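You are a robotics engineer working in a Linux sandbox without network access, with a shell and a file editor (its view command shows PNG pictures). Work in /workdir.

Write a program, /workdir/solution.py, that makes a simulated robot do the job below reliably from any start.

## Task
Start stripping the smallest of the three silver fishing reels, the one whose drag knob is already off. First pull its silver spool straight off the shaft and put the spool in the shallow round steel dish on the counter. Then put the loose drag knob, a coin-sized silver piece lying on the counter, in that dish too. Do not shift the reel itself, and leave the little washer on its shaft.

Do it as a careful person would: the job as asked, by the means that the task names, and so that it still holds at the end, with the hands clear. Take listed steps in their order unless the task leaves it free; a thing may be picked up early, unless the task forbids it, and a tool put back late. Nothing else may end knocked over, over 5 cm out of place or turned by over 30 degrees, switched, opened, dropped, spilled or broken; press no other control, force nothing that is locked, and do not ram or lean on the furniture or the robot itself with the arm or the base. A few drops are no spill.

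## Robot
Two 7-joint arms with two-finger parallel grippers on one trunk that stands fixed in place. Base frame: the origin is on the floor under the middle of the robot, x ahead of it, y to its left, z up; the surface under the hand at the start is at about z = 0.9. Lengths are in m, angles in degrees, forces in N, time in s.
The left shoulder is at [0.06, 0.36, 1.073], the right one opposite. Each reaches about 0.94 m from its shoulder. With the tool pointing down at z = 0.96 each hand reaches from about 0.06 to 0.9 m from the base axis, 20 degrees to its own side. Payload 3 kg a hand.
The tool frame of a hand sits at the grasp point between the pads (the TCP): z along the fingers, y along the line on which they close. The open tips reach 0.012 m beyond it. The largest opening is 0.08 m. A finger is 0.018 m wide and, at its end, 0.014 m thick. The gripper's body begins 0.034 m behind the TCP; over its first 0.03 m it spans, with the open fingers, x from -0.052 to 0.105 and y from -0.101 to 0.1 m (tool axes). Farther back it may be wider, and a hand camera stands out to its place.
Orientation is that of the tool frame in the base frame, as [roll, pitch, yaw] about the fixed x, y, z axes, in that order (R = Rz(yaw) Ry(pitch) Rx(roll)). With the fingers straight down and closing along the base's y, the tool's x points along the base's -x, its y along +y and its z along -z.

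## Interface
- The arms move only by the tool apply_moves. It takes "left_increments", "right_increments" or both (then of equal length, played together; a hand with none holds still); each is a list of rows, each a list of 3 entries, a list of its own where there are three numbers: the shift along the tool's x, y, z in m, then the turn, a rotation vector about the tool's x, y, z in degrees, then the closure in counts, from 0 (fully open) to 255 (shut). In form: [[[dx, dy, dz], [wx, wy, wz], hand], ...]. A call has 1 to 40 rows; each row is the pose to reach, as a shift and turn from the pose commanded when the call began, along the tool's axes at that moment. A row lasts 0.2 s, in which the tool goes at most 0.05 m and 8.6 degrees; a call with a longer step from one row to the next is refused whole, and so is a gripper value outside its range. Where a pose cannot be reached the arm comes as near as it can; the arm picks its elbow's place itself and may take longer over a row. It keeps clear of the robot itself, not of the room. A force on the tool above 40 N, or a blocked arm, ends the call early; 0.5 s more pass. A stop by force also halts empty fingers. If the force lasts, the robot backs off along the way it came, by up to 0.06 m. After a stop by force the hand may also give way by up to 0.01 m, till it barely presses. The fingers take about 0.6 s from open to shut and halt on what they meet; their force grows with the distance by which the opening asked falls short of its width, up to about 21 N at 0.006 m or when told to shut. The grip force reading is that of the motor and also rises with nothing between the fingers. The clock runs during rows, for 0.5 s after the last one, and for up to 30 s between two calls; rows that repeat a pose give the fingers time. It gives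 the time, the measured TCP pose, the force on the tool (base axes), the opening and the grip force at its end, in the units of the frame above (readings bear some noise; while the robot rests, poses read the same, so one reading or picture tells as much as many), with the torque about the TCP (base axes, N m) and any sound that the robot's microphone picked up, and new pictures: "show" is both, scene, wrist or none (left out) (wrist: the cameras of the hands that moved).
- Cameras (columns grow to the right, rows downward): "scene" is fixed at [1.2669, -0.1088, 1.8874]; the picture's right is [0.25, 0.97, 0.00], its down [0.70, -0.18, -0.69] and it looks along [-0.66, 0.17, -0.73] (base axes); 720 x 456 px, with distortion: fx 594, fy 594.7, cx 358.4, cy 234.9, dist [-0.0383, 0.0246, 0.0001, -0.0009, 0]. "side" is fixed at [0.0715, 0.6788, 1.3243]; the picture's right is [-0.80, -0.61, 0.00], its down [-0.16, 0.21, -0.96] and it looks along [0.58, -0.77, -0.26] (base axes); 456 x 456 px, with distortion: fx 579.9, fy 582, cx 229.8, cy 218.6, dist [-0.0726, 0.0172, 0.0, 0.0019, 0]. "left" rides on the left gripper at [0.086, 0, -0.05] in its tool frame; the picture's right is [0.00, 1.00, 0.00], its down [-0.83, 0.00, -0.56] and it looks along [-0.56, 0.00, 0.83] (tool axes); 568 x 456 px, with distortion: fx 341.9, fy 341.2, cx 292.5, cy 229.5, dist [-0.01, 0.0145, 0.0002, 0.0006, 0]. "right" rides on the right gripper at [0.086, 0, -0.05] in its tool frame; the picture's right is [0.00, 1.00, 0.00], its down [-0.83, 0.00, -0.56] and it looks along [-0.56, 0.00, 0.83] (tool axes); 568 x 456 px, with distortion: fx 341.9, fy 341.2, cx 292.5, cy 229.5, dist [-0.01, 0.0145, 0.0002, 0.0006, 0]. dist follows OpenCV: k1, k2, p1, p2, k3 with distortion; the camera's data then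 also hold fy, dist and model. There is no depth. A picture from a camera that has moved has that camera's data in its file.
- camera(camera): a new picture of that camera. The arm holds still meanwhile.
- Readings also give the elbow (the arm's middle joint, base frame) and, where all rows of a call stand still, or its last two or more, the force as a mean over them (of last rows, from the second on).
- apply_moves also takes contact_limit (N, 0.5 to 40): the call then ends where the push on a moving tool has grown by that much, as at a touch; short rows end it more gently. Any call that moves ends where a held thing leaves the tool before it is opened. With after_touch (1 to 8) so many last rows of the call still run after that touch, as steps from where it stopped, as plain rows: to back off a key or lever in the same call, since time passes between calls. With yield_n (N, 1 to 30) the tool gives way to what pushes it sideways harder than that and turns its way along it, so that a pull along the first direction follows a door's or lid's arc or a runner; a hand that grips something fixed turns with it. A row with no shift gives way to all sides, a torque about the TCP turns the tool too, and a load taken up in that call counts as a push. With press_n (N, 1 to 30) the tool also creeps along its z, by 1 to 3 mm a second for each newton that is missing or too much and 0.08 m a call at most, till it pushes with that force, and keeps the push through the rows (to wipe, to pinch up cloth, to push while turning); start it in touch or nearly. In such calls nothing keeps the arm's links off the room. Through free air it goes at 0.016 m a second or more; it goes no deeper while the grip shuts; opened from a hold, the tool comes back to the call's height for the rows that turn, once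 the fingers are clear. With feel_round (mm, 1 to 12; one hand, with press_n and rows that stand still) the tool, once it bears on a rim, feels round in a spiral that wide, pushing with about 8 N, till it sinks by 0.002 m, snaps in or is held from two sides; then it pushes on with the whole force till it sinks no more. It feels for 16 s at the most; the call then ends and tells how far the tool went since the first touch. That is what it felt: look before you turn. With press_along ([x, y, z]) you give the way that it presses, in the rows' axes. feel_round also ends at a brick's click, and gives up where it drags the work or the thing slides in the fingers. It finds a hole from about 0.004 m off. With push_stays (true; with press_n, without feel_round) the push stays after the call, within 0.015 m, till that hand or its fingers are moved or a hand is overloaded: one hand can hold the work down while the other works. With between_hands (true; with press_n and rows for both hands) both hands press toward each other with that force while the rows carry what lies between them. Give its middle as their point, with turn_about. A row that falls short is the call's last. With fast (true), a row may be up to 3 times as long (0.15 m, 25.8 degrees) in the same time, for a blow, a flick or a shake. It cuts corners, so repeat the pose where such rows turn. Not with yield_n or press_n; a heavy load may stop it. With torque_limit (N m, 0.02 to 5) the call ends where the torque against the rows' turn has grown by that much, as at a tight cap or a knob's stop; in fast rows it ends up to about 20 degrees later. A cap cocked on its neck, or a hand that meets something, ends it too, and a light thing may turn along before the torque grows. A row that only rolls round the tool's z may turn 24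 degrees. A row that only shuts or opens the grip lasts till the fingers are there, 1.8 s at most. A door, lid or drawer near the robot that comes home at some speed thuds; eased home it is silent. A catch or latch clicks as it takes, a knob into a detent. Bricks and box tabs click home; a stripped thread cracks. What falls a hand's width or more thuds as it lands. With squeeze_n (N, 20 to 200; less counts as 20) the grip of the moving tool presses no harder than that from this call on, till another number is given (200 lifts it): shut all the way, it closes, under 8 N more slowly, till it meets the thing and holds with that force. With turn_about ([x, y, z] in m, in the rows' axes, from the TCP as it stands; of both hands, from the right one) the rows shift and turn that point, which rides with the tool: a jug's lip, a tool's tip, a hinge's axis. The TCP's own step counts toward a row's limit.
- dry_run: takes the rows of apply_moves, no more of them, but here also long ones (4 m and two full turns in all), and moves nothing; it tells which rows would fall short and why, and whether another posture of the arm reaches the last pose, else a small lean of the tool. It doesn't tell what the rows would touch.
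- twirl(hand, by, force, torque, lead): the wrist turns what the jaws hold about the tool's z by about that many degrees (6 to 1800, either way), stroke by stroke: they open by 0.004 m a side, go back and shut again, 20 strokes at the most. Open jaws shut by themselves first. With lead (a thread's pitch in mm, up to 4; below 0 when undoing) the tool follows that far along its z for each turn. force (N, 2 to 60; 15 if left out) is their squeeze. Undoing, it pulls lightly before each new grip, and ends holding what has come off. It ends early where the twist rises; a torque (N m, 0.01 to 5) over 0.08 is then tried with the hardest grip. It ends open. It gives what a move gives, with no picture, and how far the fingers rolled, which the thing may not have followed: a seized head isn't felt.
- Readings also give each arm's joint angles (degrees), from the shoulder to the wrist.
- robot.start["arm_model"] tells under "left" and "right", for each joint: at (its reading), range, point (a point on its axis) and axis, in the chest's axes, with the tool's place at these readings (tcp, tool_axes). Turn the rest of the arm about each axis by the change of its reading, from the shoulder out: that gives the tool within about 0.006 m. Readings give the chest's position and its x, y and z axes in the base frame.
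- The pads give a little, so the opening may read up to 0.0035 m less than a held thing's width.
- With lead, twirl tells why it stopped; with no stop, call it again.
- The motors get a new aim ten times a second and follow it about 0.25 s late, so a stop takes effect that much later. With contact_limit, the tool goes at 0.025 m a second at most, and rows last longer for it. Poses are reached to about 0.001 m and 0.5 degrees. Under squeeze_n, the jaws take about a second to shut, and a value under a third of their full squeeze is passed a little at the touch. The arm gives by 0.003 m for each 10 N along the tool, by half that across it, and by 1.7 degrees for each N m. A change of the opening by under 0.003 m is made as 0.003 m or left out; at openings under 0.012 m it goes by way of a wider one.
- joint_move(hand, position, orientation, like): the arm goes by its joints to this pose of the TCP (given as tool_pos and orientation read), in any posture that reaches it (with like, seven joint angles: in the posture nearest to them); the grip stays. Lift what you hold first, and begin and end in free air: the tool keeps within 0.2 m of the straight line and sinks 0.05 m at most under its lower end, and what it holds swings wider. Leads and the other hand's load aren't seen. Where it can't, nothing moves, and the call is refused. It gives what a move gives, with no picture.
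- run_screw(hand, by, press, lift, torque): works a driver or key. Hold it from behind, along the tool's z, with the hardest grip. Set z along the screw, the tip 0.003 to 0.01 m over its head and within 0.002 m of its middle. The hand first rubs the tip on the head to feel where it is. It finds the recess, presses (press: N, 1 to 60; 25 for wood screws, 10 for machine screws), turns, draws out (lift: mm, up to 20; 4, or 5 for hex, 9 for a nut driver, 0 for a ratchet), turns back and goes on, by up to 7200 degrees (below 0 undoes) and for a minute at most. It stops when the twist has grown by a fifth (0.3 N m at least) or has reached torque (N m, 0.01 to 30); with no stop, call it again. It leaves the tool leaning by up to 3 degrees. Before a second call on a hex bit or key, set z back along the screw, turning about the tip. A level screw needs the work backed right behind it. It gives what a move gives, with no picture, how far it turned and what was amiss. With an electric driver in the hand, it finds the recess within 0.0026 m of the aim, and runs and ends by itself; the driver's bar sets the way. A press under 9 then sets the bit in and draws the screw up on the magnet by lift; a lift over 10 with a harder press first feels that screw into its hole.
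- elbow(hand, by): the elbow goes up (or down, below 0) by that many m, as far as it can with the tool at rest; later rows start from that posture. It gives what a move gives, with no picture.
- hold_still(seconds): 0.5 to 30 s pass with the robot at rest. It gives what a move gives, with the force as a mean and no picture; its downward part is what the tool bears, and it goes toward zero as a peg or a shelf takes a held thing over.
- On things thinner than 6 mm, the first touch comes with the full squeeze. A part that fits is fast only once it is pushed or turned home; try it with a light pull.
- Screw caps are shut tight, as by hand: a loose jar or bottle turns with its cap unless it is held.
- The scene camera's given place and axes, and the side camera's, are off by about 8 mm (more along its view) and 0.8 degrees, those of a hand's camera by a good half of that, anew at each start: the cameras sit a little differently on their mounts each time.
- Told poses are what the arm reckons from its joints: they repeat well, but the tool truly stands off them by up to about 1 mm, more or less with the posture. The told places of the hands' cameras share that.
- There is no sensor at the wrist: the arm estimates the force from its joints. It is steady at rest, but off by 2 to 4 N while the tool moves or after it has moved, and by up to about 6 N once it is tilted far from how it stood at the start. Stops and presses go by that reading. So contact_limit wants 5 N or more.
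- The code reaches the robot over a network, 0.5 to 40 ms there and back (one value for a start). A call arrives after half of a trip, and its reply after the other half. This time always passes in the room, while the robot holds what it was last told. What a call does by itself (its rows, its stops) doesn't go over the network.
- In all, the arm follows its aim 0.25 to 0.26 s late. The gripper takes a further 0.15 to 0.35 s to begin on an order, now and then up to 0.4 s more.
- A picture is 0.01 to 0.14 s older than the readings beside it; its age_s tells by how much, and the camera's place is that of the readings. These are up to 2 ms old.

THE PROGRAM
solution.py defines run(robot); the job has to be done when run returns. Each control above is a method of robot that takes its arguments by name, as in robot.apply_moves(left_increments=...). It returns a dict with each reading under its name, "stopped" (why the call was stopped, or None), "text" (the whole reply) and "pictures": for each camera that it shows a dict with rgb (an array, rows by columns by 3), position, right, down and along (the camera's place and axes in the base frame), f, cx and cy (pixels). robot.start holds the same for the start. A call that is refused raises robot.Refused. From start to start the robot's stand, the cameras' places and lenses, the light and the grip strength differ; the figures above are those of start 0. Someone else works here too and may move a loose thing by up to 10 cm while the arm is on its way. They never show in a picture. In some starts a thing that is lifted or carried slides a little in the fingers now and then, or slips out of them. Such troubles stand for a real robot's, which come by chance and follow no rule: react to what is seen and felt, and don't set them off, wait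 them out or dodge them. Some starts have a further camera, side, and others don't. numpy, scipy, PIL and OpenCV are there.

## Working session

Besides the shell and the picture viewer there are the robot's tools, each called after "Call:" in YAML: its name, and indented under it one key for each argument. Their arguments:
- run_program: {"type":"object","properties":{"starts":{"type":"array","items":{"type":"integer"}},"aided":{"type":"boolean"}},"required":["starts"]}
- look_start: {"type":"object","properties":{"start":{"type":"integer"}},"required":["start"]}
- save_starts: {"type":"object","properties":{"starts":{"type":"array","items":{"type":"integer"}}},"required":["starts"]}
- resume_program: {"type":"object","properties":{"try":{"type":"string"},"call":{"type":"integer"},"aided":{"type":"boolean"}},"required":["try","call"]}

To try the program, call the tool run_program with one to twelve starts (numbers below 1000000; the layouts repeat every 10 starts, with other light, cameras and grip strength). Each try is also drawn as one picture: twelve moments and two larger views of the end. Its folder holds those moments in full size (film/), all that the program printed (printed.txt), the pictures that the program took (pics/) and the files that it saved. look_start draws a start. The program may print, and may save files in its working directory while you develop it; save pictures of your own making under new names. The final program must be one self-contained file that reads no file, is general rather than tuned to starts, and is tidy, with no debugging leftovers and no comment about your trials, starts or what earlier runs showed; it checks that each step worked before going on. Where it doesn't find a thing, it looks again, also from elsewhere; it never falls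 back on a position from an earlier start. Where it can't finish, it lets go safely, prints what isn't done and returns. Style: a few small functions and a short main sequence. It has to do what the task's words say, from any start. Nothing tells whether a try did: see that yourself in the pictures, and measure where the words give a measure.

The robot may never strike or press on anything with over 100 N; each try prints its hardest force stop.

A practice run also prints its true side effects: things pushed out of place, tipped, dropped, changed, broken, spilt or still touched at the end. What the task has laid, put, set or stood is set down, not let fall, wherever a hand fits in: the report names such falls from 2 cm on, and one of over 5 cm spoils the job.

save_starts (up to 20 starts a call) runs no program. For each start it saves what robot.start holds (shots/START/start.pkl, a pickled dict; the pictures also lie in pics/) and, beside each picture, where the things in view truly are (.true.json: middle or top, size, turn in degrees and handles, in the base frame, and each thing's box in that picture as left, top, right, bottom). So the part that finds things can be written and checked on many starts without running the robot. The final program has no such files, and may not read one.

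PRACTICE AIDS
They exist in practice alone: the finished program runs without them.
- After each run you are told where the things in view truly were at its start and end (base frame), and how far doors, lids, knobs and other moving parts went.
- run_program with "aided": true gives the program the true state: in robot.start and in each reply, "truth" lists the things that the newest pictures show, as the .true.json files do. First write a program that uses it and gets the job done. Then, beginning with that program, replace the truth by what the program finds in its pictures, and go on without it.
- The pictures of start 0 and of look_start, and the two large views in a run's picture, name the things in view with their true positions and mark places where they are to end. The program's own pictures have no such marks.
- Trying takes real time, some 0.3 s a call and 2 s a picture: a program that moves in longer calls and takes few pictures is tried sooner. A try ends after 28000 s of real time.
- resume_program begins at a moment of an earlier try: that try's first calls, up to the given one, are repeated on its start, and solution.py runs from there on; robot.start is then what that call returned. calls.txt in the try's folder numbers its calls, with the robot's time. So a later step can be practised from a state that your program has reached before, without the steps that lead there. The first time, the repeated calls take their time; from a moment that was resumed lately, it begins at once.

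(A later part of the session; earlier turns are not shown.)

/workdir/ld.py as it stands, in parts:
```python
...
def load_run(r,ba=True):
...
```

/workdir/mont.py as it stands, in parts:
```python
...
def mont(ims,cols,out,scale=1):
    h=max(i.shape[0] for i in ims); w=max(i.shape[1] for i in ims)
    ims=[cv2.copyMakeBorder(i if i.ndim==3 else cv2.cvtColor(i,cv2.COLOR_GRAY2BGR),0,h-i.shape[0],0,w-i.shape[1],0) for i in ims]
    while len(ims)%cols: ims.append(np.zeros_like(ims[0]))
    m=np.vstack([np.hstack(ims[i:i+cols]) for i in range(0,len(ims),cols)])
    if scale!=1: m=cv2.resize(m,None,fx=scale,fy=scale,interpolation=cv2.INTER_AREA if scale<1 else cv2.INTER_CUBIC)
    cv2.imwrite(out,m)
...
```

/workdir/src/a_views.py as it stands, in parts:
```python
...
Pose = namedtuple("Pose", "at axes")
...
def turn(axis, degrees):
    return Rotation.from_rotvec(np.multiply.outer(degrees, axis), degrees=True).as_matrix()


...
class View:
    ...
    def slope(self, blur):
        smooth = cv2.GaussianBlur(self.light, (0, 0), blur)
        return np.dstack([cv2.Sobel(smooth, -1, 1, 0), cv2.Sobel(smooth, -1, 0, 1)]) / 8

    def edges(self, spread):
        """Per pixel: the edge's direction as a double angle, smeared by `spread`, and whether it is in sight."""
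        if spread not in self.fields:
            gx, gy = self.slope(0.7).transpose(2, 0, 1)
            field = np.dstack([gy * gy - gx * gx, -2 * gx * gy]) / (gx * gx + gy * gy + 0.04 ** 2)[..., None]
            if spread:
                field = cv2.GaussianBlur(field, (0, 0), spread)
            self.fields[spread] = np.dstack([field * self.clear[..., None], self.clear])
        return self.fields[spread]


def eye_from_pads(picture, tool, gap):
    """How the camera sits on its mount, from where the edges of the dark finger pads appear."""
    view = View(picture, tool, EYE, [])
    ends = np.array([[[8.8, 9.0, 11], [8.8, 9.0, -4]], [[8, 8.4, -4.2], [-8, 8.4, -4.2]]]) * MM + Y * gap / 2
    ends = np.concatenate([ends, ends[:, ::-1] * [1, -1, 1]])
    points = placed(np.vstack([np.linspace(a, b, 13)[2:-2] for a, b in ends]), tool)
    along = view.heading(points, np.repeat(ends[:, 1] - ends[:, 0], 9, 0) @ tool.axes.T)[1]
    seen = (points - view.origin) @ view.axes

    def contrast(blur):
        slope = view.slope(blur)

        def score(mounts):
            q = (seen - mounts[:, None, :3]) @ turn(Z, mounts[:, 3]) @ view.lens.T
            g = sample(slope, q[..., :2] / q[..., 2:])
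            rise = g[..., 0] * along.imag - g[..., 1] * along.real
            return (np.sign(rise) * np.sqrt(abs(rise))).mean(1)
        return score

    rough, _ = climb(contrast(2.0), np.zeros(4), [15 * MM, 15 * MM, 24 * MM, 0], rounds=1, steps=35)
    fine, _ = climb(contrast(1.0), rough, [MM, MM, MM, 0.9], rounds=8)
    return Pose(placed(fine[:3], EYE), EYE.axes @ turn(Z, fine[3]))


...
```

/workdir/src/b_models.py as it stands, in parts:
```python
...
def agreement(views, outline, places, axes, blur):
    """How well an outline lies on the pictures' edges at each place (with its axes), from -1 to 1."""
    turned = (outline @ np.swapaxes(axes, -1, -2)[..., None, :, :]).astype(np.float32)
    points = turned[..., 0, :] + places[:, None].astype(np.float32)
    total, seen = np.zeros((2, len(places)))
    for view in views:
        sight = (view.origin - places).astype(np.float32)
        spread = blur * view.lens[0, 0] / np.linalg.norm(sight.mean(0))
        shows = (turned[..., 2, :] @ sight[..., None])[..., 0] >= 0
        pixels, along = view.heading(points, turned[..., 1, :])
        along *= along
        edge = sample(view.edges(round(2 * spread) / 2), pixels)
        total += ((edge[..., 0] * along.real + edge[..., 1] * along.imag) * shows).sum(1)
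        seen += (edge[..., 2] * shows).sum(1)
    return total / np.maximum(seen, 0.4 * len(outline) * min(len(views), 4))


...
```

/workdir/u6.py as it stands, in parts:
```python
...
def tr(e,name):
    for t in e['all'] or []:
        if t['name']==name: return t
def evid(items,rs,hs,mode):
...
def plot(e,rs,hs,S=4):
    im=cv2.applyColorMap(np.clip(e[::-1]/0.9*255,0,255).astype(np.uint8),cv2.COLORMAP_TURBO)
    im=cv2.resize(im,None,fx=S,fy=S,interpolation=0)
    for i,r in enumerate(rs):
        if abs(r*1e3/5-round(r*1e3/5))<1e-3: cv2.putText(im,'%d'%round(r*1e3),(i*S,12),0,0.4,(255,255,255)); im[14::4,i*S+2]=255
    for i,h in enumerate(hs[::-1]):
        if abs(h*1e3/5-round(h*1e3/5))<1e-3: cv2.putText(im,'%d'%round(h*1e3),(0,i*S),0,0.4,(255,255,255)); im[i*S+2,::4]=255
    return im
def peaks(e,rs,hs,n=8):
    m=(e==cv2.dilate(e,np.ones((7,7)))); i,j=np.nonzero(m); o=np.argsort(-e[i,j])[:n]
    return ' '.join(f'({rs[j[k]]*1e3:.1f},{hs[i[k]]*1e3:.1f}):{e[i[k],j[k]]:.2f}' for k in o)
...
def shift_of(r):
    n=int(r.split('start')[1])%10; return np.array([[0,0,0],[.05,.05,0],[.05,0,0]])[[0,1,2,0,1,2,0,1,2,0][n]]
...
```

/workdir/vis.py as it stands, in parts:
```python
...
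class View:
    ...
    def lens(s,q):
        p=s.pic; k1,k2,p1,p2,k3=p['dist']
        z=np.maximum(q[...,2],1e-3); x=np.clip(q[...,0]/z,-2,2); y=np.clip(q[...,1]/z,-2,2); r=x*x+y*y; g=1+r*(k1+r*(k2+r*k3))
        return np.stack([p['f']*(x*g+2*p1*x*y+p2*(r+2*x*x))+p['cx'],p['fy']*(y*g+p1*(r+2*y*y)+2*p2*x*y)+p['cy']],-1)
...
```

```bash
cd /workdir; cut -c1-150 runs/012_start3/trace.txt
```

```text
49 best_match dish 20 0.73@[423.3 -99.9 896.9]z1 
49 best_match knobless reel 20 0.44@[671.2  80.9 959.7]az95 
78 still_there knobless reel 3 0.51@[671.2  80.7 961. ]az95 
82 still_there knobless reel 4 0.49@[671.2  80.8 961.1]az95 
86 still_there knobless reel 1 0.46@[671.6  80.7 961.1]az95 
87 shut right 0.002 [600.   72.3 945.2]y-83
89 spool_on_shaft [669.7  80.3 960.1]y-5 
96 shut left 0.0422 [669.   93.1 974.6]y78
99 draw_spool True 
109 plan_set_down [412.8 -81.7 938.9]y33 
112 carry z [964, 964, 964, 964, 964, 964, 964, 964, 964, 964, 964, 964, 964, 964]
112 best_match dish 1 None 
114 best_match dish 1 0.49@[423.3 -99.3 896.9]z1 
120 touch [413.1 -82.2 944.7]y34
120 still_there dish 1 None 0.31@[ 425.8 -100.7  896.9]z1
120 plan_set_down [412.8 -81.1 938.9]y34 
121 best_match dish 1 0.41@[ 424.5 -100.2  896.9]z1 
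124 touch [413.6 -81.8 944.5]y34
124 still_there dish 1 0.34@[ 425.6 -101.1  896.9]z1 
125 set_down True 
136 still_there dish 4 0.59@[423.1 -99.9 900.5]z1 
136 best_match spool 4 0.61@[411.1 -82.9 923.6]z1 
136 lie_in_dish True 
136 best_match drag knob 20 0.63@[708.  -15.4 896.2]z1 
136 plan_grasp right w27 90 0 
146 still_there drag knob 3 0.57@[707.9 -15.2 900.2]z1 
151 touch [707.5 -15.7 912.4]y90
151 still_there drag knob 1 0.44@[707.2 -15.1 900.2]z1 
153 shut right 0.0262 [707.5 -15.7 912.4]y90
153 pick_up drag knob right 
153 plan_set_down [ 435.1 -120.7  912.9]y120 
157 carry z [938, 938, 938, 938, 938, 938, 938, 938, 938, 938, 938, 938, 938, 938, 938, 938]
157 best_match dish 1 None 
158 best_match dish 1 0.54@[423.6 -98.7 896.9]z1 
164 touch [ 435.5 -120.5  916. ]y120
164 still_there dish 1 None 0.31@[422.4 -98.3 896.9]z1
164 plan_set_down [ 435.6 -119.5  912.9]y120 
166 best_match dish 1 None 
167 best_match dish 1 0.52@[423.9 -98.1 896.9]z1 
173 touch [ 436.  -119.2  916.1]y120
173 still_there dish 1 None 0.31@[422.7 -98.1 896.9]z1
173 plan_set_down [ 435.9 -118.9  912.9]y120 
174 best_match dish 1 None 
176 best_match dish 1 0.55@[424.2 -98.3 896.9]z1 
182 touch [ 436.3 -118.6  916.1]y120
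182 still_there dish 1 None 0.29@[422.9 -98.  896.9]z1
182 plan_set_down [ 436.2 -119.1  912.9]y120 
183 best_match dish 1 None 
184 best_match dish 1 0.52@[424.5 -98.  896.9]z1 
190 touch [ 436.3 -118.9  916.1]y120
190 still_there dish 1 None 0.31@[423.  -97.6 896.9]z1
190 plan_set_down [ 436.5 -118.8  912.9]y120 
192 best_match dish 1 None 
193 best_match dish 1 0.53@[424.9 -97.9 896.9]z1 
199 touch [ 436.9 -118.1  916.2]y120
199 still_there dish 1 None 0.29@[423.9 -96.6 896.9]z1
199 set_down False 
202 carry z [934, 938, 938, 938, 938, 934, 934, 934]
204 touch [ 439.3 -240.1  912.2]y120
255 best_match dish 20 0.73@[425.  -99.5 897.4]z1 
255 best_match spool 20 0.57@[412.8 -82.5 921.3]z1 
255 best_match drag knob 20 0.50@[ 438.8 -240.6  896.8]z1 
255 plan_grasp right w27 0 0 
288 still_there drag knob 3 0.51@[ 438.4 -239.6  900.1]z1 
292 touch [ 438.1 -239.9  912.1]y0
292 still_there drag knob 1 0.41@[ 434.7 -239.5  900.1]z1 
294 shut right 0.0265 [ 438.1 -239.9  912.1]y0
294 pick_up drag knob right 
294 plan_set_down [ 437.  -120.3  913.4]y-60 
296 carry z [939, 939, 939, 939, 939, 939, 939, 939, 939]
296 best_match dish 1 None 
298 best_match dish 1 0.51@[424.5 -99.7 897.4]z1 
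304 touch [ 437.1 -120.4  916.2]y-60
304 still_there dish 1 None 0.15@[425.1 -99.2 897.4]z1
304 plan_set_down [ 436.5 -120.4  913.4]y-60 
305 best_match dish 1 None 
307 best_match dish 1 0.51@[ 425.5 -100.7  897.4]z1 
312 touch [ 437.1 -120.7  916.2]y-60
312 still_there dish 1 None 0.15@[425.5 -99.1 897.4]z1
312 plan_set_down [ 437.5 -121.5  913.4]y-60 
314 best_match dish 1 None 
316 best_match dish 1 0.52@[ 425.5 -100.3  897.4]z1 
322 touch [ 437.5 -121.5  916.1]y-60
322 still_there dish 1 None 0.15@[426.4 -98.7 897.4]z1
322 plan_set_down [ 437.5 -121.1  913.4]y-60 
324 best_match dish 1 None 
325 best_match dish 1 0.49@[ 426.3 -100.4  897.4]z1 
331 touch [ 437.5 -121.5  916.1]y-60
331 still_there dish 1 None 0.16@[426.2 -98.6 897.4]z1
331 plan_set_down [ 438.3 -121.2  913.4]y-60 
332 best_match dish 1 None 
334 best_match dish 1 0.49@[426.7 -99.9 897.4]z1 
340 touch [ 438.7 -121.2  916.3]y-60
340 still_there dish 1 None 0.15@[427.3 -98.4 897.4]z1
340 set_down False 
342 carry z [939, 939, 939, 939, 939, 935, 935]
344 STOP stopped in row 8 (right hand): the force on the tool passed its limit  [ 440.1 -239.8  912.5]y-60
397 best_match dish 20 0.71@[426.7 -98.4 897.6]z1 
397 best_match spool 20 0.57@[414.2 -81.4 921.1]z1 
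397 best_match drag knob 20 0.44@[ 439.5 -242.1  894.7]z1 
397 plan_grasp right w27 0 0 
427 still_there drag knob 3 0.53@[ 439.7 -240.8  900.5]z1 
432 touch [ 439.  -240.5  912.4]y0
432 still_there drag knob 1 0.46@[ 439.  -240.5  900.5]z1 
432 shut right 0.0258 [ 440.1 -240.4  912.5]y0
432 pick_up drag knob right 
432 plan_set_down [ 438.7 -119.2  913.6]y-60 
435 carry z [939, 939, 939, 939, 939, 939, 939, 939, 939]
435 best_match dish 1 None 
437 best_match dish 1 0.51@[ 426.6 -100.2  897.6]z1 
443 touch [ 439.5 -118.6  916.5]y-60
443 still_there dish 1 None 0.13@[ 423.6 -103.9  897.6]z1
443 plan_set_down [ 438.6 -121.   913.6]y-60 
444 best_match dish 1 None 
446 best_match dish 1 0.52@[426.7 -99.6 897.6]z1 
452 touch [ 438.7 -120.9  916.5]y-60
452 still_there dish 1 None 0.15@[426.7 -98.1 897.6]z1
452 plan_set_down [ 438.7 -120.4  913.6]y-60 
454 best_match dish 1 None 
455 best_match dish 1 0.52@[426.7 -99.7 897.6]z1 
461 touch [ 439.1 -120.5  916.4]y-60
461 still_there dish 1 None 0.15@[426.8 -98.1 897.6]z1
461 plan_set_down [ 438.7 -120.5  913.6]y-60 
463 best_match dish 1 None 
464 best_match dish 1 0.53@[426.9 -99.7 897.6]z1 
470 touch [ 438.8 -120.9  916.3]y-60
470 still_there dish 1 None 0.16@[426.9 -98.2 897.6]z1
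470 plan_set_down [ 438.9 -120.5  913.6]y-60 
471 best_match dish 1 None 
473 best_match dish 1 0.52@[427.3 -99.5 897.6]z1 
479 touch [ 439.3 -120.2  916.4]y-60
479 still_there dish 1 None 0.15@[427.4 -97.9 897.6]z1
479 set_down False 
481 carry z [939, 939, 939, 939, 939, 935, 935]
483 touch [ 439.6 -239.   912.5]y-60
534 best_match dish 20 0.72@[427.1 -98.3 897. ]z1 
534 best_match spool 20 0.53@[414.9 -81.1 920.7]z1 
534 best_match drag knob 20 0.51@[ 440.5 -240.3  895.9]z1 
534 plan_grasp right w27 0 0 
564 still_there drag knob 3 0.46@[ 439.6 -241.   900.3]z1 
569 touch [ 439.5 -240.   912.3]y-0
569 still_there drag knob 1 0.47@[ 436.3 -240.4  900.3]z1 
570 shut right 0.0265 [ 439.5 -240.   912.3]y-0
570 pick_up drag knob right 
570 plan_set_down [ 439.1 -119.1  913. ]y-60 
573 carry z [938, 938, 938, 938, 938, 938, 938, 938, 938]
573 best_match dish 1 None 
574 best_match dish 1 0.46@[427.9 -99.5 897. ]z1 
580 touch [ 439.6 -118.7  916.1]y-60
580 still_there dish 1 None 0.15@[ 425.7 -101.4  897. ]z1
580 plan_set_down [ 439.9 -120.3  913. ]y-60 
582 best_match dish 1 None 
584 best_match dish 1 0.49@[427.8 -99.4 897. ]z1 
590 touch [ 440.  -120.6  916.2]y-60
590 still_there dish 1 None 0.14@[425.5 -99.2 897. ]z1
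590 plan_set_down [ 439.8 -120.2  913. ]y-60 
592 best_match dish 1 None 
593 best_match dish 1 0.48@[ 428.8 -100.4  897. ]z1 
599 touch [ 440.5 -120.   916.2]y-60
599 still_there dish 1 None 0.14@[428.2 -97.4 897. ]z1
599 plan_set_down [ 440.8 -121.2  913. ]y-60 
601 best_match dish 1 None 
602 best_match dish 1 0.51@[428.4 -99.  897. ]z1 
609 touch [ 440.7 -121.6  916.3]y-60
609 still_there dish 1 None 0.15@[429.1 -97.  897. ]z1
609 plan_set_down [ 440.4 -119.8  913. ]y-60 
610 best_match dish 1 None 
612 best_match dish 1 0.48@[ 429.2 -100.1  897. ]z1 
618 touch [ 441.1 -120.   916.2]y-60
618 still_there dish 1 None 0.15@[429.4 -96.9 897. ]z1
618 set_down False 
620 carry z [934, 938, 938, 938, 938, 934, 934, 934]
623 touch [ 439.9 -239.8  912.2]y-60
674 best_match dish 20 0.73@[428.8 -97.3 897.4]z1 
674 best_match spool 20 0.57@[416.4 -80.2 921.3]z1 
674 best_match drag knob 20 0.49@[ 440.6 -241.5  896.9]z1 
674 plan_grasp right w27 0 0 
710 still_there drag knob 3 0.49@[ 440.1 -240.5  899.7]z1 
714 touch [ 440.  -240.1  912.2]y-0
714 still_there drag knob 1 0.42@[ 437.  -240.2  899.7]z1 
716 shut right 0.0265 [ 440.  -240.   912.2]y-0
716 pick_up drag knob right 
716 plan_set_down [ 440.8 -118.1  913.4]y-60 
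718 carry z [939, 939, 939, 939, 939, 939, 939, 939, 939]
718 best_match dish 1 None 
720 best_match dish 1 0.49@[428.9 -98.5 897.4]z1 
726 touch [ 441.2 -118.1  916.1]y-60
726 still_there dish 1 None 0.16@[429.2 -96.7 897.4]z1
726 plan_set_down [ 440.9 -119.3  913.4]y-60 
727 best_match dish 1 None 
728 best_match dish 1 0.48@[429.9 -98.3 897.4]z1 
735 touch [ 441.1 -119.5  916.3]y-60
735 still_there dish 1 None 0.14@[430.4 -96.3 897.4]z1
735 plan_set_down [ 441.9 -119.   913.4]y-60 
736 best_match dish 1 None 
738 best_match dish 1 0.51@[429.8 -98.4 897.4]z1 
744 touch [ 441.9 -118.7  917.7]y-60
744 still_there dish 1 None 0.15@[430.  -96.1 897.4]z1
744 plan_set_down [ 441.8 -119.2  913.4]y-60 
745 best_match dish 1 None 
746 best_match dish 1 0.48@[430.  -97.7 897.4]z1 
752 touch [ 442.4 -119.2  919.4]y-60
752 still_there dish 1 None 0.17@[ 431.6 -102.4  897.4]z1
752 plan_set_down [ 442.  -118.5  913.4]y-60 
753 best_match dish 1 None 
755 best_match dish 1 0.48@[430.  -97.3 897.4]z1 
760 touch [ 442.3 -117.8  919.2]y-60
760 still_there dish 1 None 0.16@[429.5 -95.8 897.4]z1
760 set_down False 
763 carry z [939, 939, 939, 939, 939, 935, 935, 935]
765 touch [ 440.5 -241.7  925.1]y-60
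816 best_match dish 20 0.69@[430.5 -95.8 897.8]z1 
816 best_match spool 20 0.54@[418.4 -79.  921.5]z1 
816 best_match drag knob 20 0.44@[ 440.5 -240.3  893. ]z1 
816 plan_grasp right w27 20 0 
849 still_there drag knob 3 0.62@[ 439.  -241.8  899.8]z1 
853 touch [ 439.4 -241.5  912.3]y20
853 still_there drag knob 1 0.40@[ 435.7 -242.6  899.8]z1 
855 shut right 0.0252 [ 439.3 -241.5  912.2]y20
855 pick_up drag knob right 
855 plan_set_down [ 442.5 -116.6  913.8]y-55 
858 carry z [939, 939, 939, 939, 939, 939, 939, 939, 939, 939, 939]
858 best_match dish 1 None 
859 best_match dish 1 0.50@[429.4 -96.1 897.8]z1 
865 touch [ 442.7 -116.5  916. ]y-55
865 still_there dish 1 None 0.17@[429.9 -95.9 897.8]z1
865 plan_set_down [ 441.4 -116.9  913.8]y-55 
866 best_match dish 1 None 
868 best_match dish 1 0.52@[429.7 -96.3 897.8]z1 
874 touch [ 441.8 -117.6  916.2]y-55
874 still_there dish 1 None 0.16@[430.2 -95.9 897.8]z1
874 plan_set_down [ 441.7 -117.   913.8]y-55 
876 best_match dish 1 None 
877 STOP stopped in row 4 (right hand): the held thing left the tool; the comma [ 440.5 -116.4  989.8]y-55
877 short right [ 440.5 -116.4  989.8]y-55 [ 441.4 -116.8  989.6]y-55
877 best_match dish 1 0.53@[430.2 -95.2 897.8]z1 
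877 set_down False 
924 best_match dish 20 0.75@[430.9 -95.3 897.2]z1 
```

```bash
cd /workdir; cat mont.py; cat > w1.py <<'E'
from ld import *
L=load_run('runs/012_start0',ba=False)
for i,e in enumerate(L):
    if e['tag'] not in('survey','start'): print(i,e['tag'],e['hand'],round(e['t']),(e['p']*1e3).round(), end=' | ')
ims=[e['view'].rgb for e in L if e['tag']=='pick_up'][:4]+[e['view'].rgb for e in L if e['tag']=='lie_in_dish'][4:6]
mont(ims,3,'v/a.png',1.0)
E
python3 w1.py
```

```text
import cv2,numpy as np,sys
def mont(ims,cols,out,scale=1):
    h=max(i.shape[0] for i in ims); w=max(i.shape[1] for i in ims)
    ims=[cv2.copyMakeBorder(i if i.ndim==3 else cv2.cvtColor(i,cv2.COLOR_GRAY2BGR),0,h-i.shape[0],0,w-i.shape[1],0) for i in ims]
    while len(ims)%cols: ims.append(np.zeros_like(ims[0]))
    m=np.vstack([np.hstack(ims[i:i+cols]) for i in range(0,len(ims),cols)])
    if scale!=1: m=cv2.resize(m,None,fx=scale,fy=scale,interpolation=cv2.INTER_AREA if scale<1 else cv2.INTER_CUBIC)
    cv2.imwrite(out,m)
if __name__=='__main__':
    mont([cv2.imread(f) for f in sys.argv[4:]],int(sys.argv[2]),sys.argv[1],float(sys.argv[3]))
22 steady_reel left 73 [ 672.  195. 1023.] | 23 steady_reel left 74 [ 626.  141. 1023.] | 24 steady_reel left 75 [ 695.  136. 1034.] | 25 steady_reel right 80 [588.   6. 989.] | 26 steady_reel left 83 [ 695.  136. 1034.] | 27 spool_on_shaft left 85 [ 696.  135. 1035.] | 28 spool_on_shaft left 86 [ 653.  127. 1013.] | 29 spool_on_shaft left 99 [ 696.  136. 1035.] | 30 spool_on_shaft left 100 [ 653.  126. 1014.] | 51 pick_up left 182 [ 559.  106. 1060.] | 52 pick_up left 183 [ 610.  109. 1060.] | 53 pick_up left 184 [610. 108. 984.] | 54 pick_up left 188 [612. 105. 930.] | 75 pick_up left 261 [ 561.  107. 1061.] | 76 pick_up left 262 [ 610.  109.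 1060.] | 77 pick_up left 263 [610. 107. 984.] | 78 pick_up left 268 [611. 104. 930.] | 99 pick_up left 342 [ 560.  107. 1060.] | 100 pick_up left 344 [ 610.  108. 1060.] | 101 pick_up left 345 [610. 108. 985.] | 102 pick_up left 349 [613. 106. 930.] | 103 sight_dish left 355 [440. -89. 966.] | 104 set_down left 359 [441. -89. 934.] | 105 lie_in_dish left 362 [ 423. -100. 1030.] | 106 lie_in_dish left 363 [ 464.  -69. 1030.] | 107 lie_in_dish left 364 [ 393.  -60. 1030.] | 108 lie_in_dish left 366 [ 423. -140. 1030.] | 109 pick_up right 378 [ 655.  -14. 1061.] | 110 pick_up right 380 [ 707.  -16. 1059.] | 111 pick_up right 381 [706. -14. 962.] | 112 pick_up right 386 [706. -14. 912.] | 133 pick_up right 464 [ 715.   27. 1059.] | 134 pick_up right 465 [ 766.   26. 1060.] | 135 pick_up right 466 [765.  26. 962.] | 136 pick_up right 471 [767.  25. 914.] | 137 sight_dish right 477 [ 415. -118.  962.] | 138 set_down right 482 [ 416. -117.  919.] | 139 lie_in_dish right 486 [ 426.  -97. 1030.] | 140 lie_in_dish right 487 [ 467.  -68. 1030.] | 141 lie_in_dish right 488 [ 396.  -58. 1030.] | 142 lie_in_dish right 489 [ 426. -138. 1030.] | 
```

View /workdir/v/a.png

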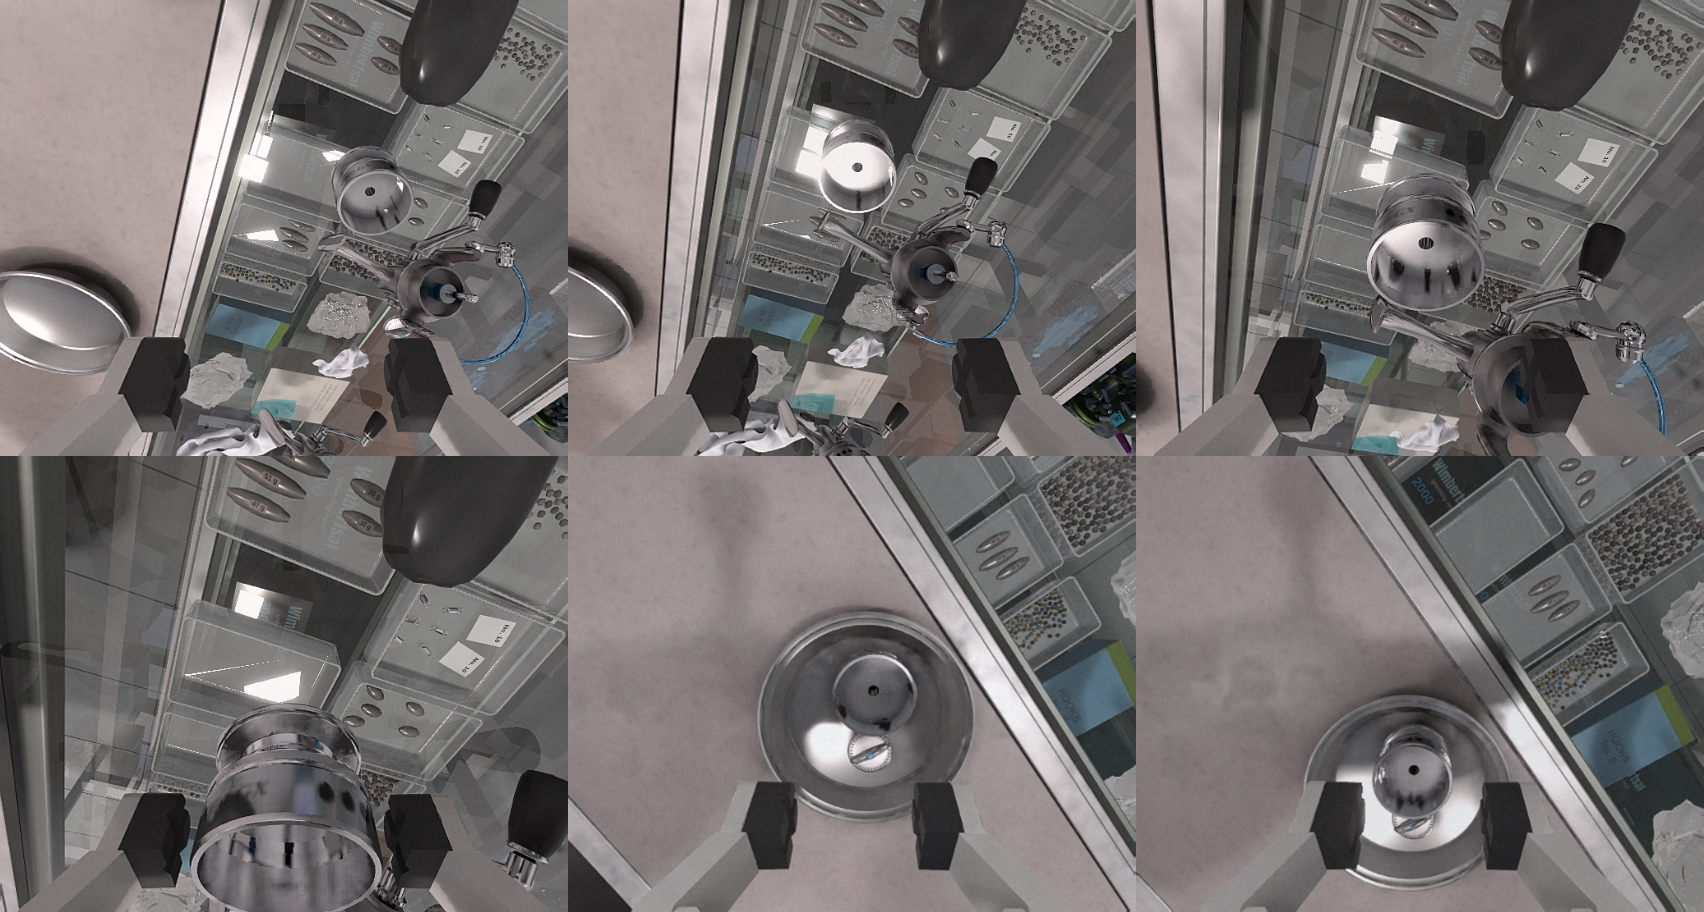

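```bash
cd /workdir; cat u6.py | head -40; cat > w2.py <<'E'
from ld import *
L=load_run('runs/012_start0')
for i in (40,51,53,54,103,106,140):
    print(i,[ (t['name'],t.get('middle'),t.get('size')) for t in L[i]['all'] if 'small silver reel spool' in t['name']] if isinstance(L[i]['all'],list) else L[i]['all'])
E
python3 w2.py
```

```text
from ld import *
def tr(e,name):
    for t in e['all'] or []:
        if t['name']==name: return t
def evid(items,rs,hs,mode):
    t=np.linspace(0,2*np.pi,48,endpoint=False); rad=np.c_[np.cos(t),np.sin(t),0*t]; tan=np.cross(Z,rad); S=N=0
    for v,pose in items:
        P=placed(rs[None,:,None,None]*rad+hs[:,None,None,None]*Z,pose); T=np.broadcast_to(tan@pose.axes.T,P.shape)
        e=unit(v.origin-pose.at)@pose.axes
        w={'side':rad@e>0.05,'top':np.ones(48)*(e[2]>0.3),'far':(rad@e<0)*(e[2]>0.3)}[mode]*1.0
        uv,a=v.heading(P,T); a=a*a; f=sample(v.edges(0),uv)
        S=S+((f[...,0]*a.real+f[...,1]*a.imag)*w).sum(-1); N=N+(f[...,2]*w).sum(-1)
    return S/np.maximum(N,1)
def plot(e,rs,hs,S=4):
    im=cv2.applyColorMap(np.clip(e[::-1]/0.9*255,0,255).astype(np.uint8),cv2.COLORMAP_TURBO)
    im=cv2.resize(im,None,fx=S,fy=S,interpolation=0)
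    for i,r in enumerate(rs):
        if abs(r*1e3/5-round(r*1e3/5))<1e-3: cv2.putText(im,'%d'%round(r*1e3),(i*S,12),0,0.4,(255,255,255)); im[14::4,i*S+2]=255
    for i,h in enumerate(hs[::-1]):
        if abs(h*1e3/5-round(h*1e3/5))<1e-3: cv2.putText(im,'%d'%round(h*1e3),(0,i*S),0,0.4,(255,255,255)); im[i*S+2,::4]=255
    return im
def peaks(e,rs,hs,n=8):
    m=(e==cv2.dilate(e,np.ones((7,7)))); i,j=np.nonzero(m); o=np.argsort(-e[i,j])[:n]
    return ' '.join(f'({rs[j[k]]*1e3:.1f},{hs[i[k]]*1e3:.1f}):{e[i[k],j[k]]:.2f}' for k in o)
A=unit([-0.05,0.639,0.767]); Vv=unit(np.cross(np.cross(A,[0.17,0.762,-0.624]),A)); REELAX=np.column_stack([np.cross(A,Vv),-Vv,A])
def shift_of(r):
    n=int(r.split('start')[1])%10; return np.array([[0,0,0],[.05,.05,0],[.05,0,0]])[[0,1,2,0,1,2,0,1,2,0][n]]
if __name__=='__main__':
    sp=[];kn=[];di=[]
    for r in sorted(glob.glob('runs/00[78]*')):
        for e in load_run(r):
            v=e['view']; T=e['truth']
            if e['tag'] in('reel','foot far'): sp.append((v,Pose(np.array([0.672,0.0805,0.962])+shift_of(r),REELAX)))
            if e['tag'] in('placed','done') and T['spool']['tilt']<2 and 'spool' in e['seen']: sp.append((v,Pose(np.array(T['spool']['centre']),np.eye(3))))
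            if e['tag'] in('knob far','knob near'): kn.append((v,Pose(np.array([.707,-.015,.9])+shift_of(r),np.eye(3))))
            if e['tag'] in('placed','spool held hover','knob held hover','survey'): di.append((v,Pose(np.r_[T['dish']['centre'][:2],.9],np.eye(3))))
    az=np.radians(125); ly=[(v,Pose(np.array([0.51,0.092,0.9222]),frame([np.cos(az),np.sin(az),-0.03],Z))) for v in pick(load_run('runs/010_start9'),'spool')]
    rs=np.arange(1,27,0.25)*1e-3; hs=np.arange(-22,22,0.25)*1e-3; ims=[]
    for it,mode in ((sp,'side'),(ly,'side'),(sp,'far')):
        e=evid(it,rs,hs,mode); ims.append(plot(e,rs,hs)); print(mode,peaks(e,rs,hs))
40 []
51 []
53 []
54 []
103 [('small silver reel spool', None, [0.045, 0.044, 0.038])]
106 [('small silver reel spool', None, [0.045, 0.044, 0.038])]
140 [('small silver reel spool', None, [0.045, 0.044, 0.038])]
```

```bash
cd /workdir; cat > w3.py <<'E'
from ld import *
L=load_run('runs/012_start2',ba=False)
for i,e in enumerate(L):
    if e['tag'] not in('survey','start'): print(i,e['tag'][:5],round(e['t']), end=' | ')
g=lambda tag,t: min((e for e in L if e['tag']==tag),key=lambda e:abs(e['t']-t))['view'].rgb[...,::-1]
ims=[g('sight_dish',146),g('set_down',154),g('sight_dish',363),g('set_down',371),g('pick_up',484),g('pick_up',359)]
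mont(ims,3,'v/a.png',1.0)
E
python3 w3.py
```

```text
22 stead 74 | 23 stead 75 | 24 stead 76 | 25 stead 80 | 26 stead 84 | 27 spool 86 | 28 spool 87 | 29 sight 110 | 30 set_d 114 | 31 lie_i 117 | 32 lie_i 118 | 33 lie_i 120 | 34 lie_i 121 | 35 pick_ 134 | 36 pick_ 135 | 37 pick_ 136 | 38 pick_ 141 | 39 sight 146 | 40 sight 148 | 41 set_d 154 | 42 sight 155 | 43 sight 157 | 44 set_d 163 | 45 sight 164 | 46 sight 165 | 47 set_d 171 | 48 sight 173 | 49 sight 174 | 50 set_d 180 | 51 sight 181 | 52 sight 183 | 53 set_d 188 | 74 pick_ 271 | 75 pick_ 272 | 76 pick_ 273 | 77 pick_ 278 | 98 pick_ 352 | 99 pick_ 353 | 100 pick_ 355 | 101 pick_ 359 | 102 sight 363 | 103 sight 365 | 104 set_d 371 | 105 sight 372 | 106 sight 374 | 107 set_d 380 | 108 sight 381 | 109 sight 382 | 110 set_d 389 | 111 sight 390 | 112 sight 391 | 113 set_d 397 | 114 sight 399 | 115 sight 400 | 136 pick_ 481 | 137 pick_ 482 | 138 pick_ 484 | 159 pick_ 564 | 160 pick_ 566 | 161 pick_ 567 | 182 pick_ 646 | 183 pick_ 648 | 184 pick_ 649 | 
```

View /workdir/v/a.png

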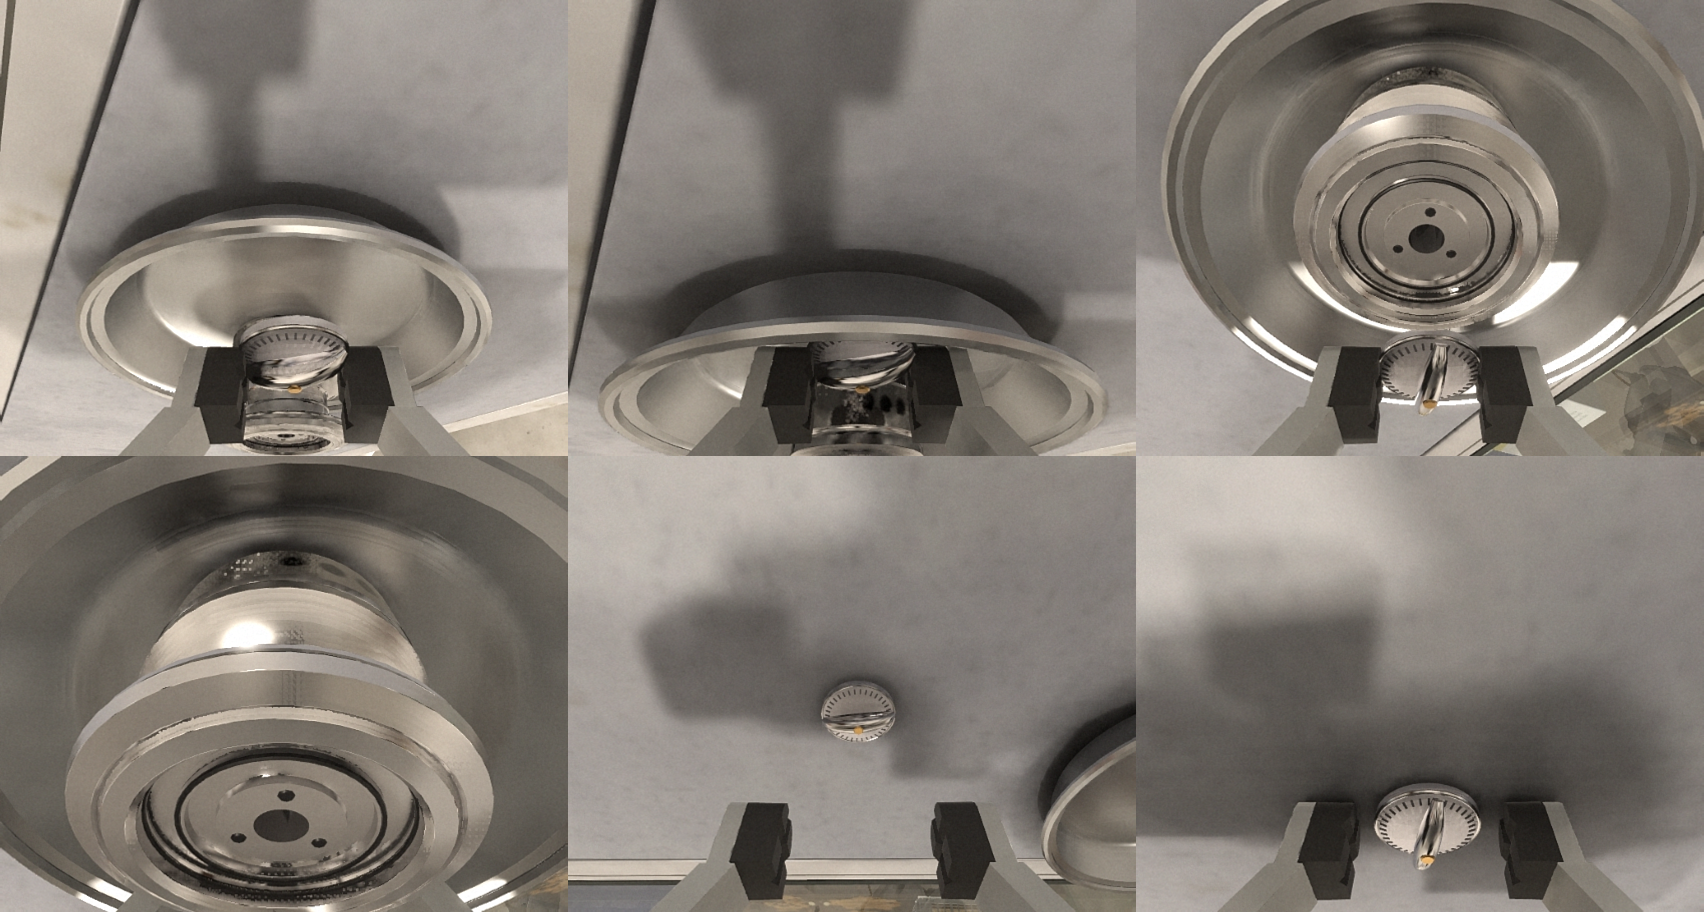

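```bash
cd /workdir; cat > w2.py <<'E'
from ld import *
L=load_run('runs/012_start0',ba=False)
print(L[140]['all'][:3])
for i in (22,40,51,53,54,77,101,103,106,140):
    print(i,[t['name'] for t in L[i]['all'] if 'small' in t['name']])
E
python3 w2.py
```

```text
[{'name': 'small silver reel', 'centre': [0.643, 0.063, 0.938], 'size': [0.032, 0.087, 0.097], 'yaw': -104.0, 'tilt': 40, 'foot_top_z': [0.884, 0.992]}, {'name': 'small silver reel spool', 'centre': [0.445, -0.086, 0.923], 'size': [0.045, 0.044, 0.038], 'yaw': -52.0, 'tilt': 180, 'foot_top_z': [0.904, 0.942]}, {'name': 'parts dish', 'centre': [0.43, -0.1, 0.911], 'size': [0.124, 0.121, 0.023], 'yaw': -87.0, 'tilt': 0, 'foot_top_z': [0.9, 0.923]}]
22 ['small silver reel', 'small silver reel spool', 'small silver reel drag knob', 'small silver reel bail', 'small silver reel grip', 'small silver reel rotor', 'small silver reel crank']
40 []
51 []
53 []
54 []
77 []
101 []
103 ['small silver reel', 'small silver reel spool', 'small silver reel drag knob', 'small silver reel rotor', 'small silver reel washer', 'small silver reel crank', 'small silver reel bail']
106 ['small silver reel', 'small silver reel spool', 'small silver reel drag knob', 'small silver reel rotor', 'small silver reel washer', 'small silver reel crank', 'small silver reel bail']
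140 ['small silver reel', 'small silver reel spool', 'small silver reel drag knob', 'small silver reel rotor', 'small silver reel bail', 'small silver reel crank']
```

```bash
cd /workdir; python3 - <<'E'
import re
p='src/a_views.py'; s=open(p).read()
old=s[s.index("    def edges(self, spread):"):s.index("def eye_from_pads")]
new='''    def edges(self, distance, blur):
        """Per pixel: the edge's direction as a double angle, smeared by `blur` at that distance, and if it is in sight."""
        zoom = max(1, round(0.4 / distance) / 2)
        spread = round(2 * blur * self.lens[0, 0] / distance) / 2
        if (zoom, spread) not in self.fields:
            gx, gy = zoom * self.slope(0.7 * zoom).transpose(2, 0, 1)
            field = np.dstack([gy * gy - gx * gx, -2 * gx * gy]) / (gx * gx + gy * gy + 0.04 ** 2)[..., None]
            if spread:
                field = cv2.GaussianBlur(field, (0, 0), spread)
            self.fields[zoom, spread] = np.dstack([field * self.clear[..., None], self.clear])
        return self.fields[zoom, spread]


'''
s=s.replace(old,new); open(p,'w').write(s)
p='src/b_models.py'; s=open(p).read()
s=s.replace("        spread = blur * view.lens[0, 0] / np.linalg.norm(sight.mean(0))\n","")
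s=s.replace("view.edges(round(2 * spread) / 2)","view.edges(np.linalg.norm(sight.mean(0)), blur)")
open(p,'w').write(s)
s=open('u6.py').read().replace("v.edges(0)","v.edges(np.linalg.norm(v.origin-pose.at),0)")
s=s.replace("'far':(rad@e<0)*(e[2]>0.3)}","'far':(rad@e<0)*(e[2]>0.3),'under':np.ones(48)*(e[2]<-0.3),'ufar':(rad@e<0)*(e[2]<-0.3)}")
open('u6.py','w').write(s)
E
cat > w4.py <<'E'
from u6 import *
kn=[];kn2=[];sp=[];di=[]
for r in ('runs/011_start6','runs/012_start2','runs/012_start3','runs/012_start0'):
    L=load_run(r); P=[e for e in L if e['tag']=='pick_up']
    if r[-1]!='0': kn+=[(e['view'],Pose(np.array([.707,-.015,.9])+shift_of(r),np.eye(3))) for e in P[:4]]
    if r[-1]=='3': kn2+=[(e['view'],Pose(np.array([.439,-.240,.9]),np.eye(3))) for e in P[4:12]]
    if r[-1]=='0':
        sp+=[(e['view'],Pose(np.array([.610,.1077,.919]),turn(X,180))) for e in P[:11]]
        sp+=[(L[i]['view'],Pose(np.array(tr(L[i],'small silver reel spool')['centre']),turn(X,180))) for i in (105,106,107,108,139,140,141,142) if tr(L[i],'small silver reel spool')]
    for e in L:
        if e['tag'] in('sight_dish','set_down','lie_in_dish') and tr(e,'parts dish') and len(di)<40+20*int(r[-1]=='0'): di.append((e['view'],Pose(np.r_[tr(e,'parts dish')['centre'][:2],.9],np.eye(3))))
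ims=[]
rs=np.arange(1,27,0.25)*1e-3; hs=np.arange(-26,20,0.25)*1e-3
for it,mode in ((sp,'side'),(sp,'ufar')):
    e=evid(it,rs,hs,mode); ims.append(plot(e,rs,hs)); print('spool',mode,peaks(e,rs,hs))
rs=np.arange(5,20,0.25)*1e-3; hs=np.arange(-6,14,0.25)*1e-3
col=[]
for it,mode in ((kn,'side'),(kn,'far'),(kn2,'side'),(kn2,'far')):
    e=evid(it,rs,hs,mode); col.append(plot(e,rs,hs)); print('knob',mode,peaks(e,rs,hs,4))
ims+=[np.vstack(col[:2]),np.vstack(col[2:])]
rs=np.arange(42,68,0.25)*1e-3; hs=np.arange(-2,25,0.25)*1e-3; col=[]
for it,mode in ((di,'side'),(di,'far')):
    e=evid(it,rs,hs,mode); col.append(plot(e,rs,hs,3)); print('dish',mode,peaks(e,rs,hs,6))
ims.append(np.vstack(col))
h=max(i.shape[0] for i in ims)
cv2.imwrite('v/a.png',np.hstack([cv2.copyMakeBorder(i,0,h-i.shape[0],0,4,0) for i in ims]))
E
python3 w4.py
```

```text
spool side (20.8,-18.8):0.68 (20.2,-16.8):0.66 (2.8,-1.5):0.56 (21.5,18.2):0.54 (22.0,14.8):0.52 (22.2,12.8):0.50 (21.0,0.2):0.46 (21.2,-2.0):0.43
spool ufar (21.0,-17.5):0.74 (3.3,-2.3):0.62 (16.5,-25.8):0.52 (17.2,0.5):0.37 (21.5,8.0):0.34 (15.2,-5.0):0.33 (20.5,5.5):0.33 (14.0,-7.5):0.31
knob side (13.5,3.3):0.63 (13.2,-0.5):0.59 (16.2,13.8):0.15 (15.5,11.2):0.15
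knob far (13.8,2.8):0.44 (13.2,5.2):0.38 (13.0,6.8):0.35 (11.2,4.0):0.24
knob side (13.0,1.5):0.68 (12.5,-2.0):0.62 (14.0,4.2):0.62 (16.5,8.8):0.35
knob far (13.5,2.8):0.37 (11.5,4.2):0.30 (13.8,-2.3):0.19 (17.0,-4.0):0.17
dish side (56.5,17.8):0.68 (63.2,18.0):0.63 (63.0,20.5):0.60 (61.5,21.2):0.54 (60.8,19.2):0.51 (49.2,-0.8):0.49
dish far (60.5,20.2):0.67 (60.0,18.2):0.63 (61.8,21.0):0.62 (56.8,17.5):0.62 (58.8,22.0):0.61 (63.8,16.8):0.61
```

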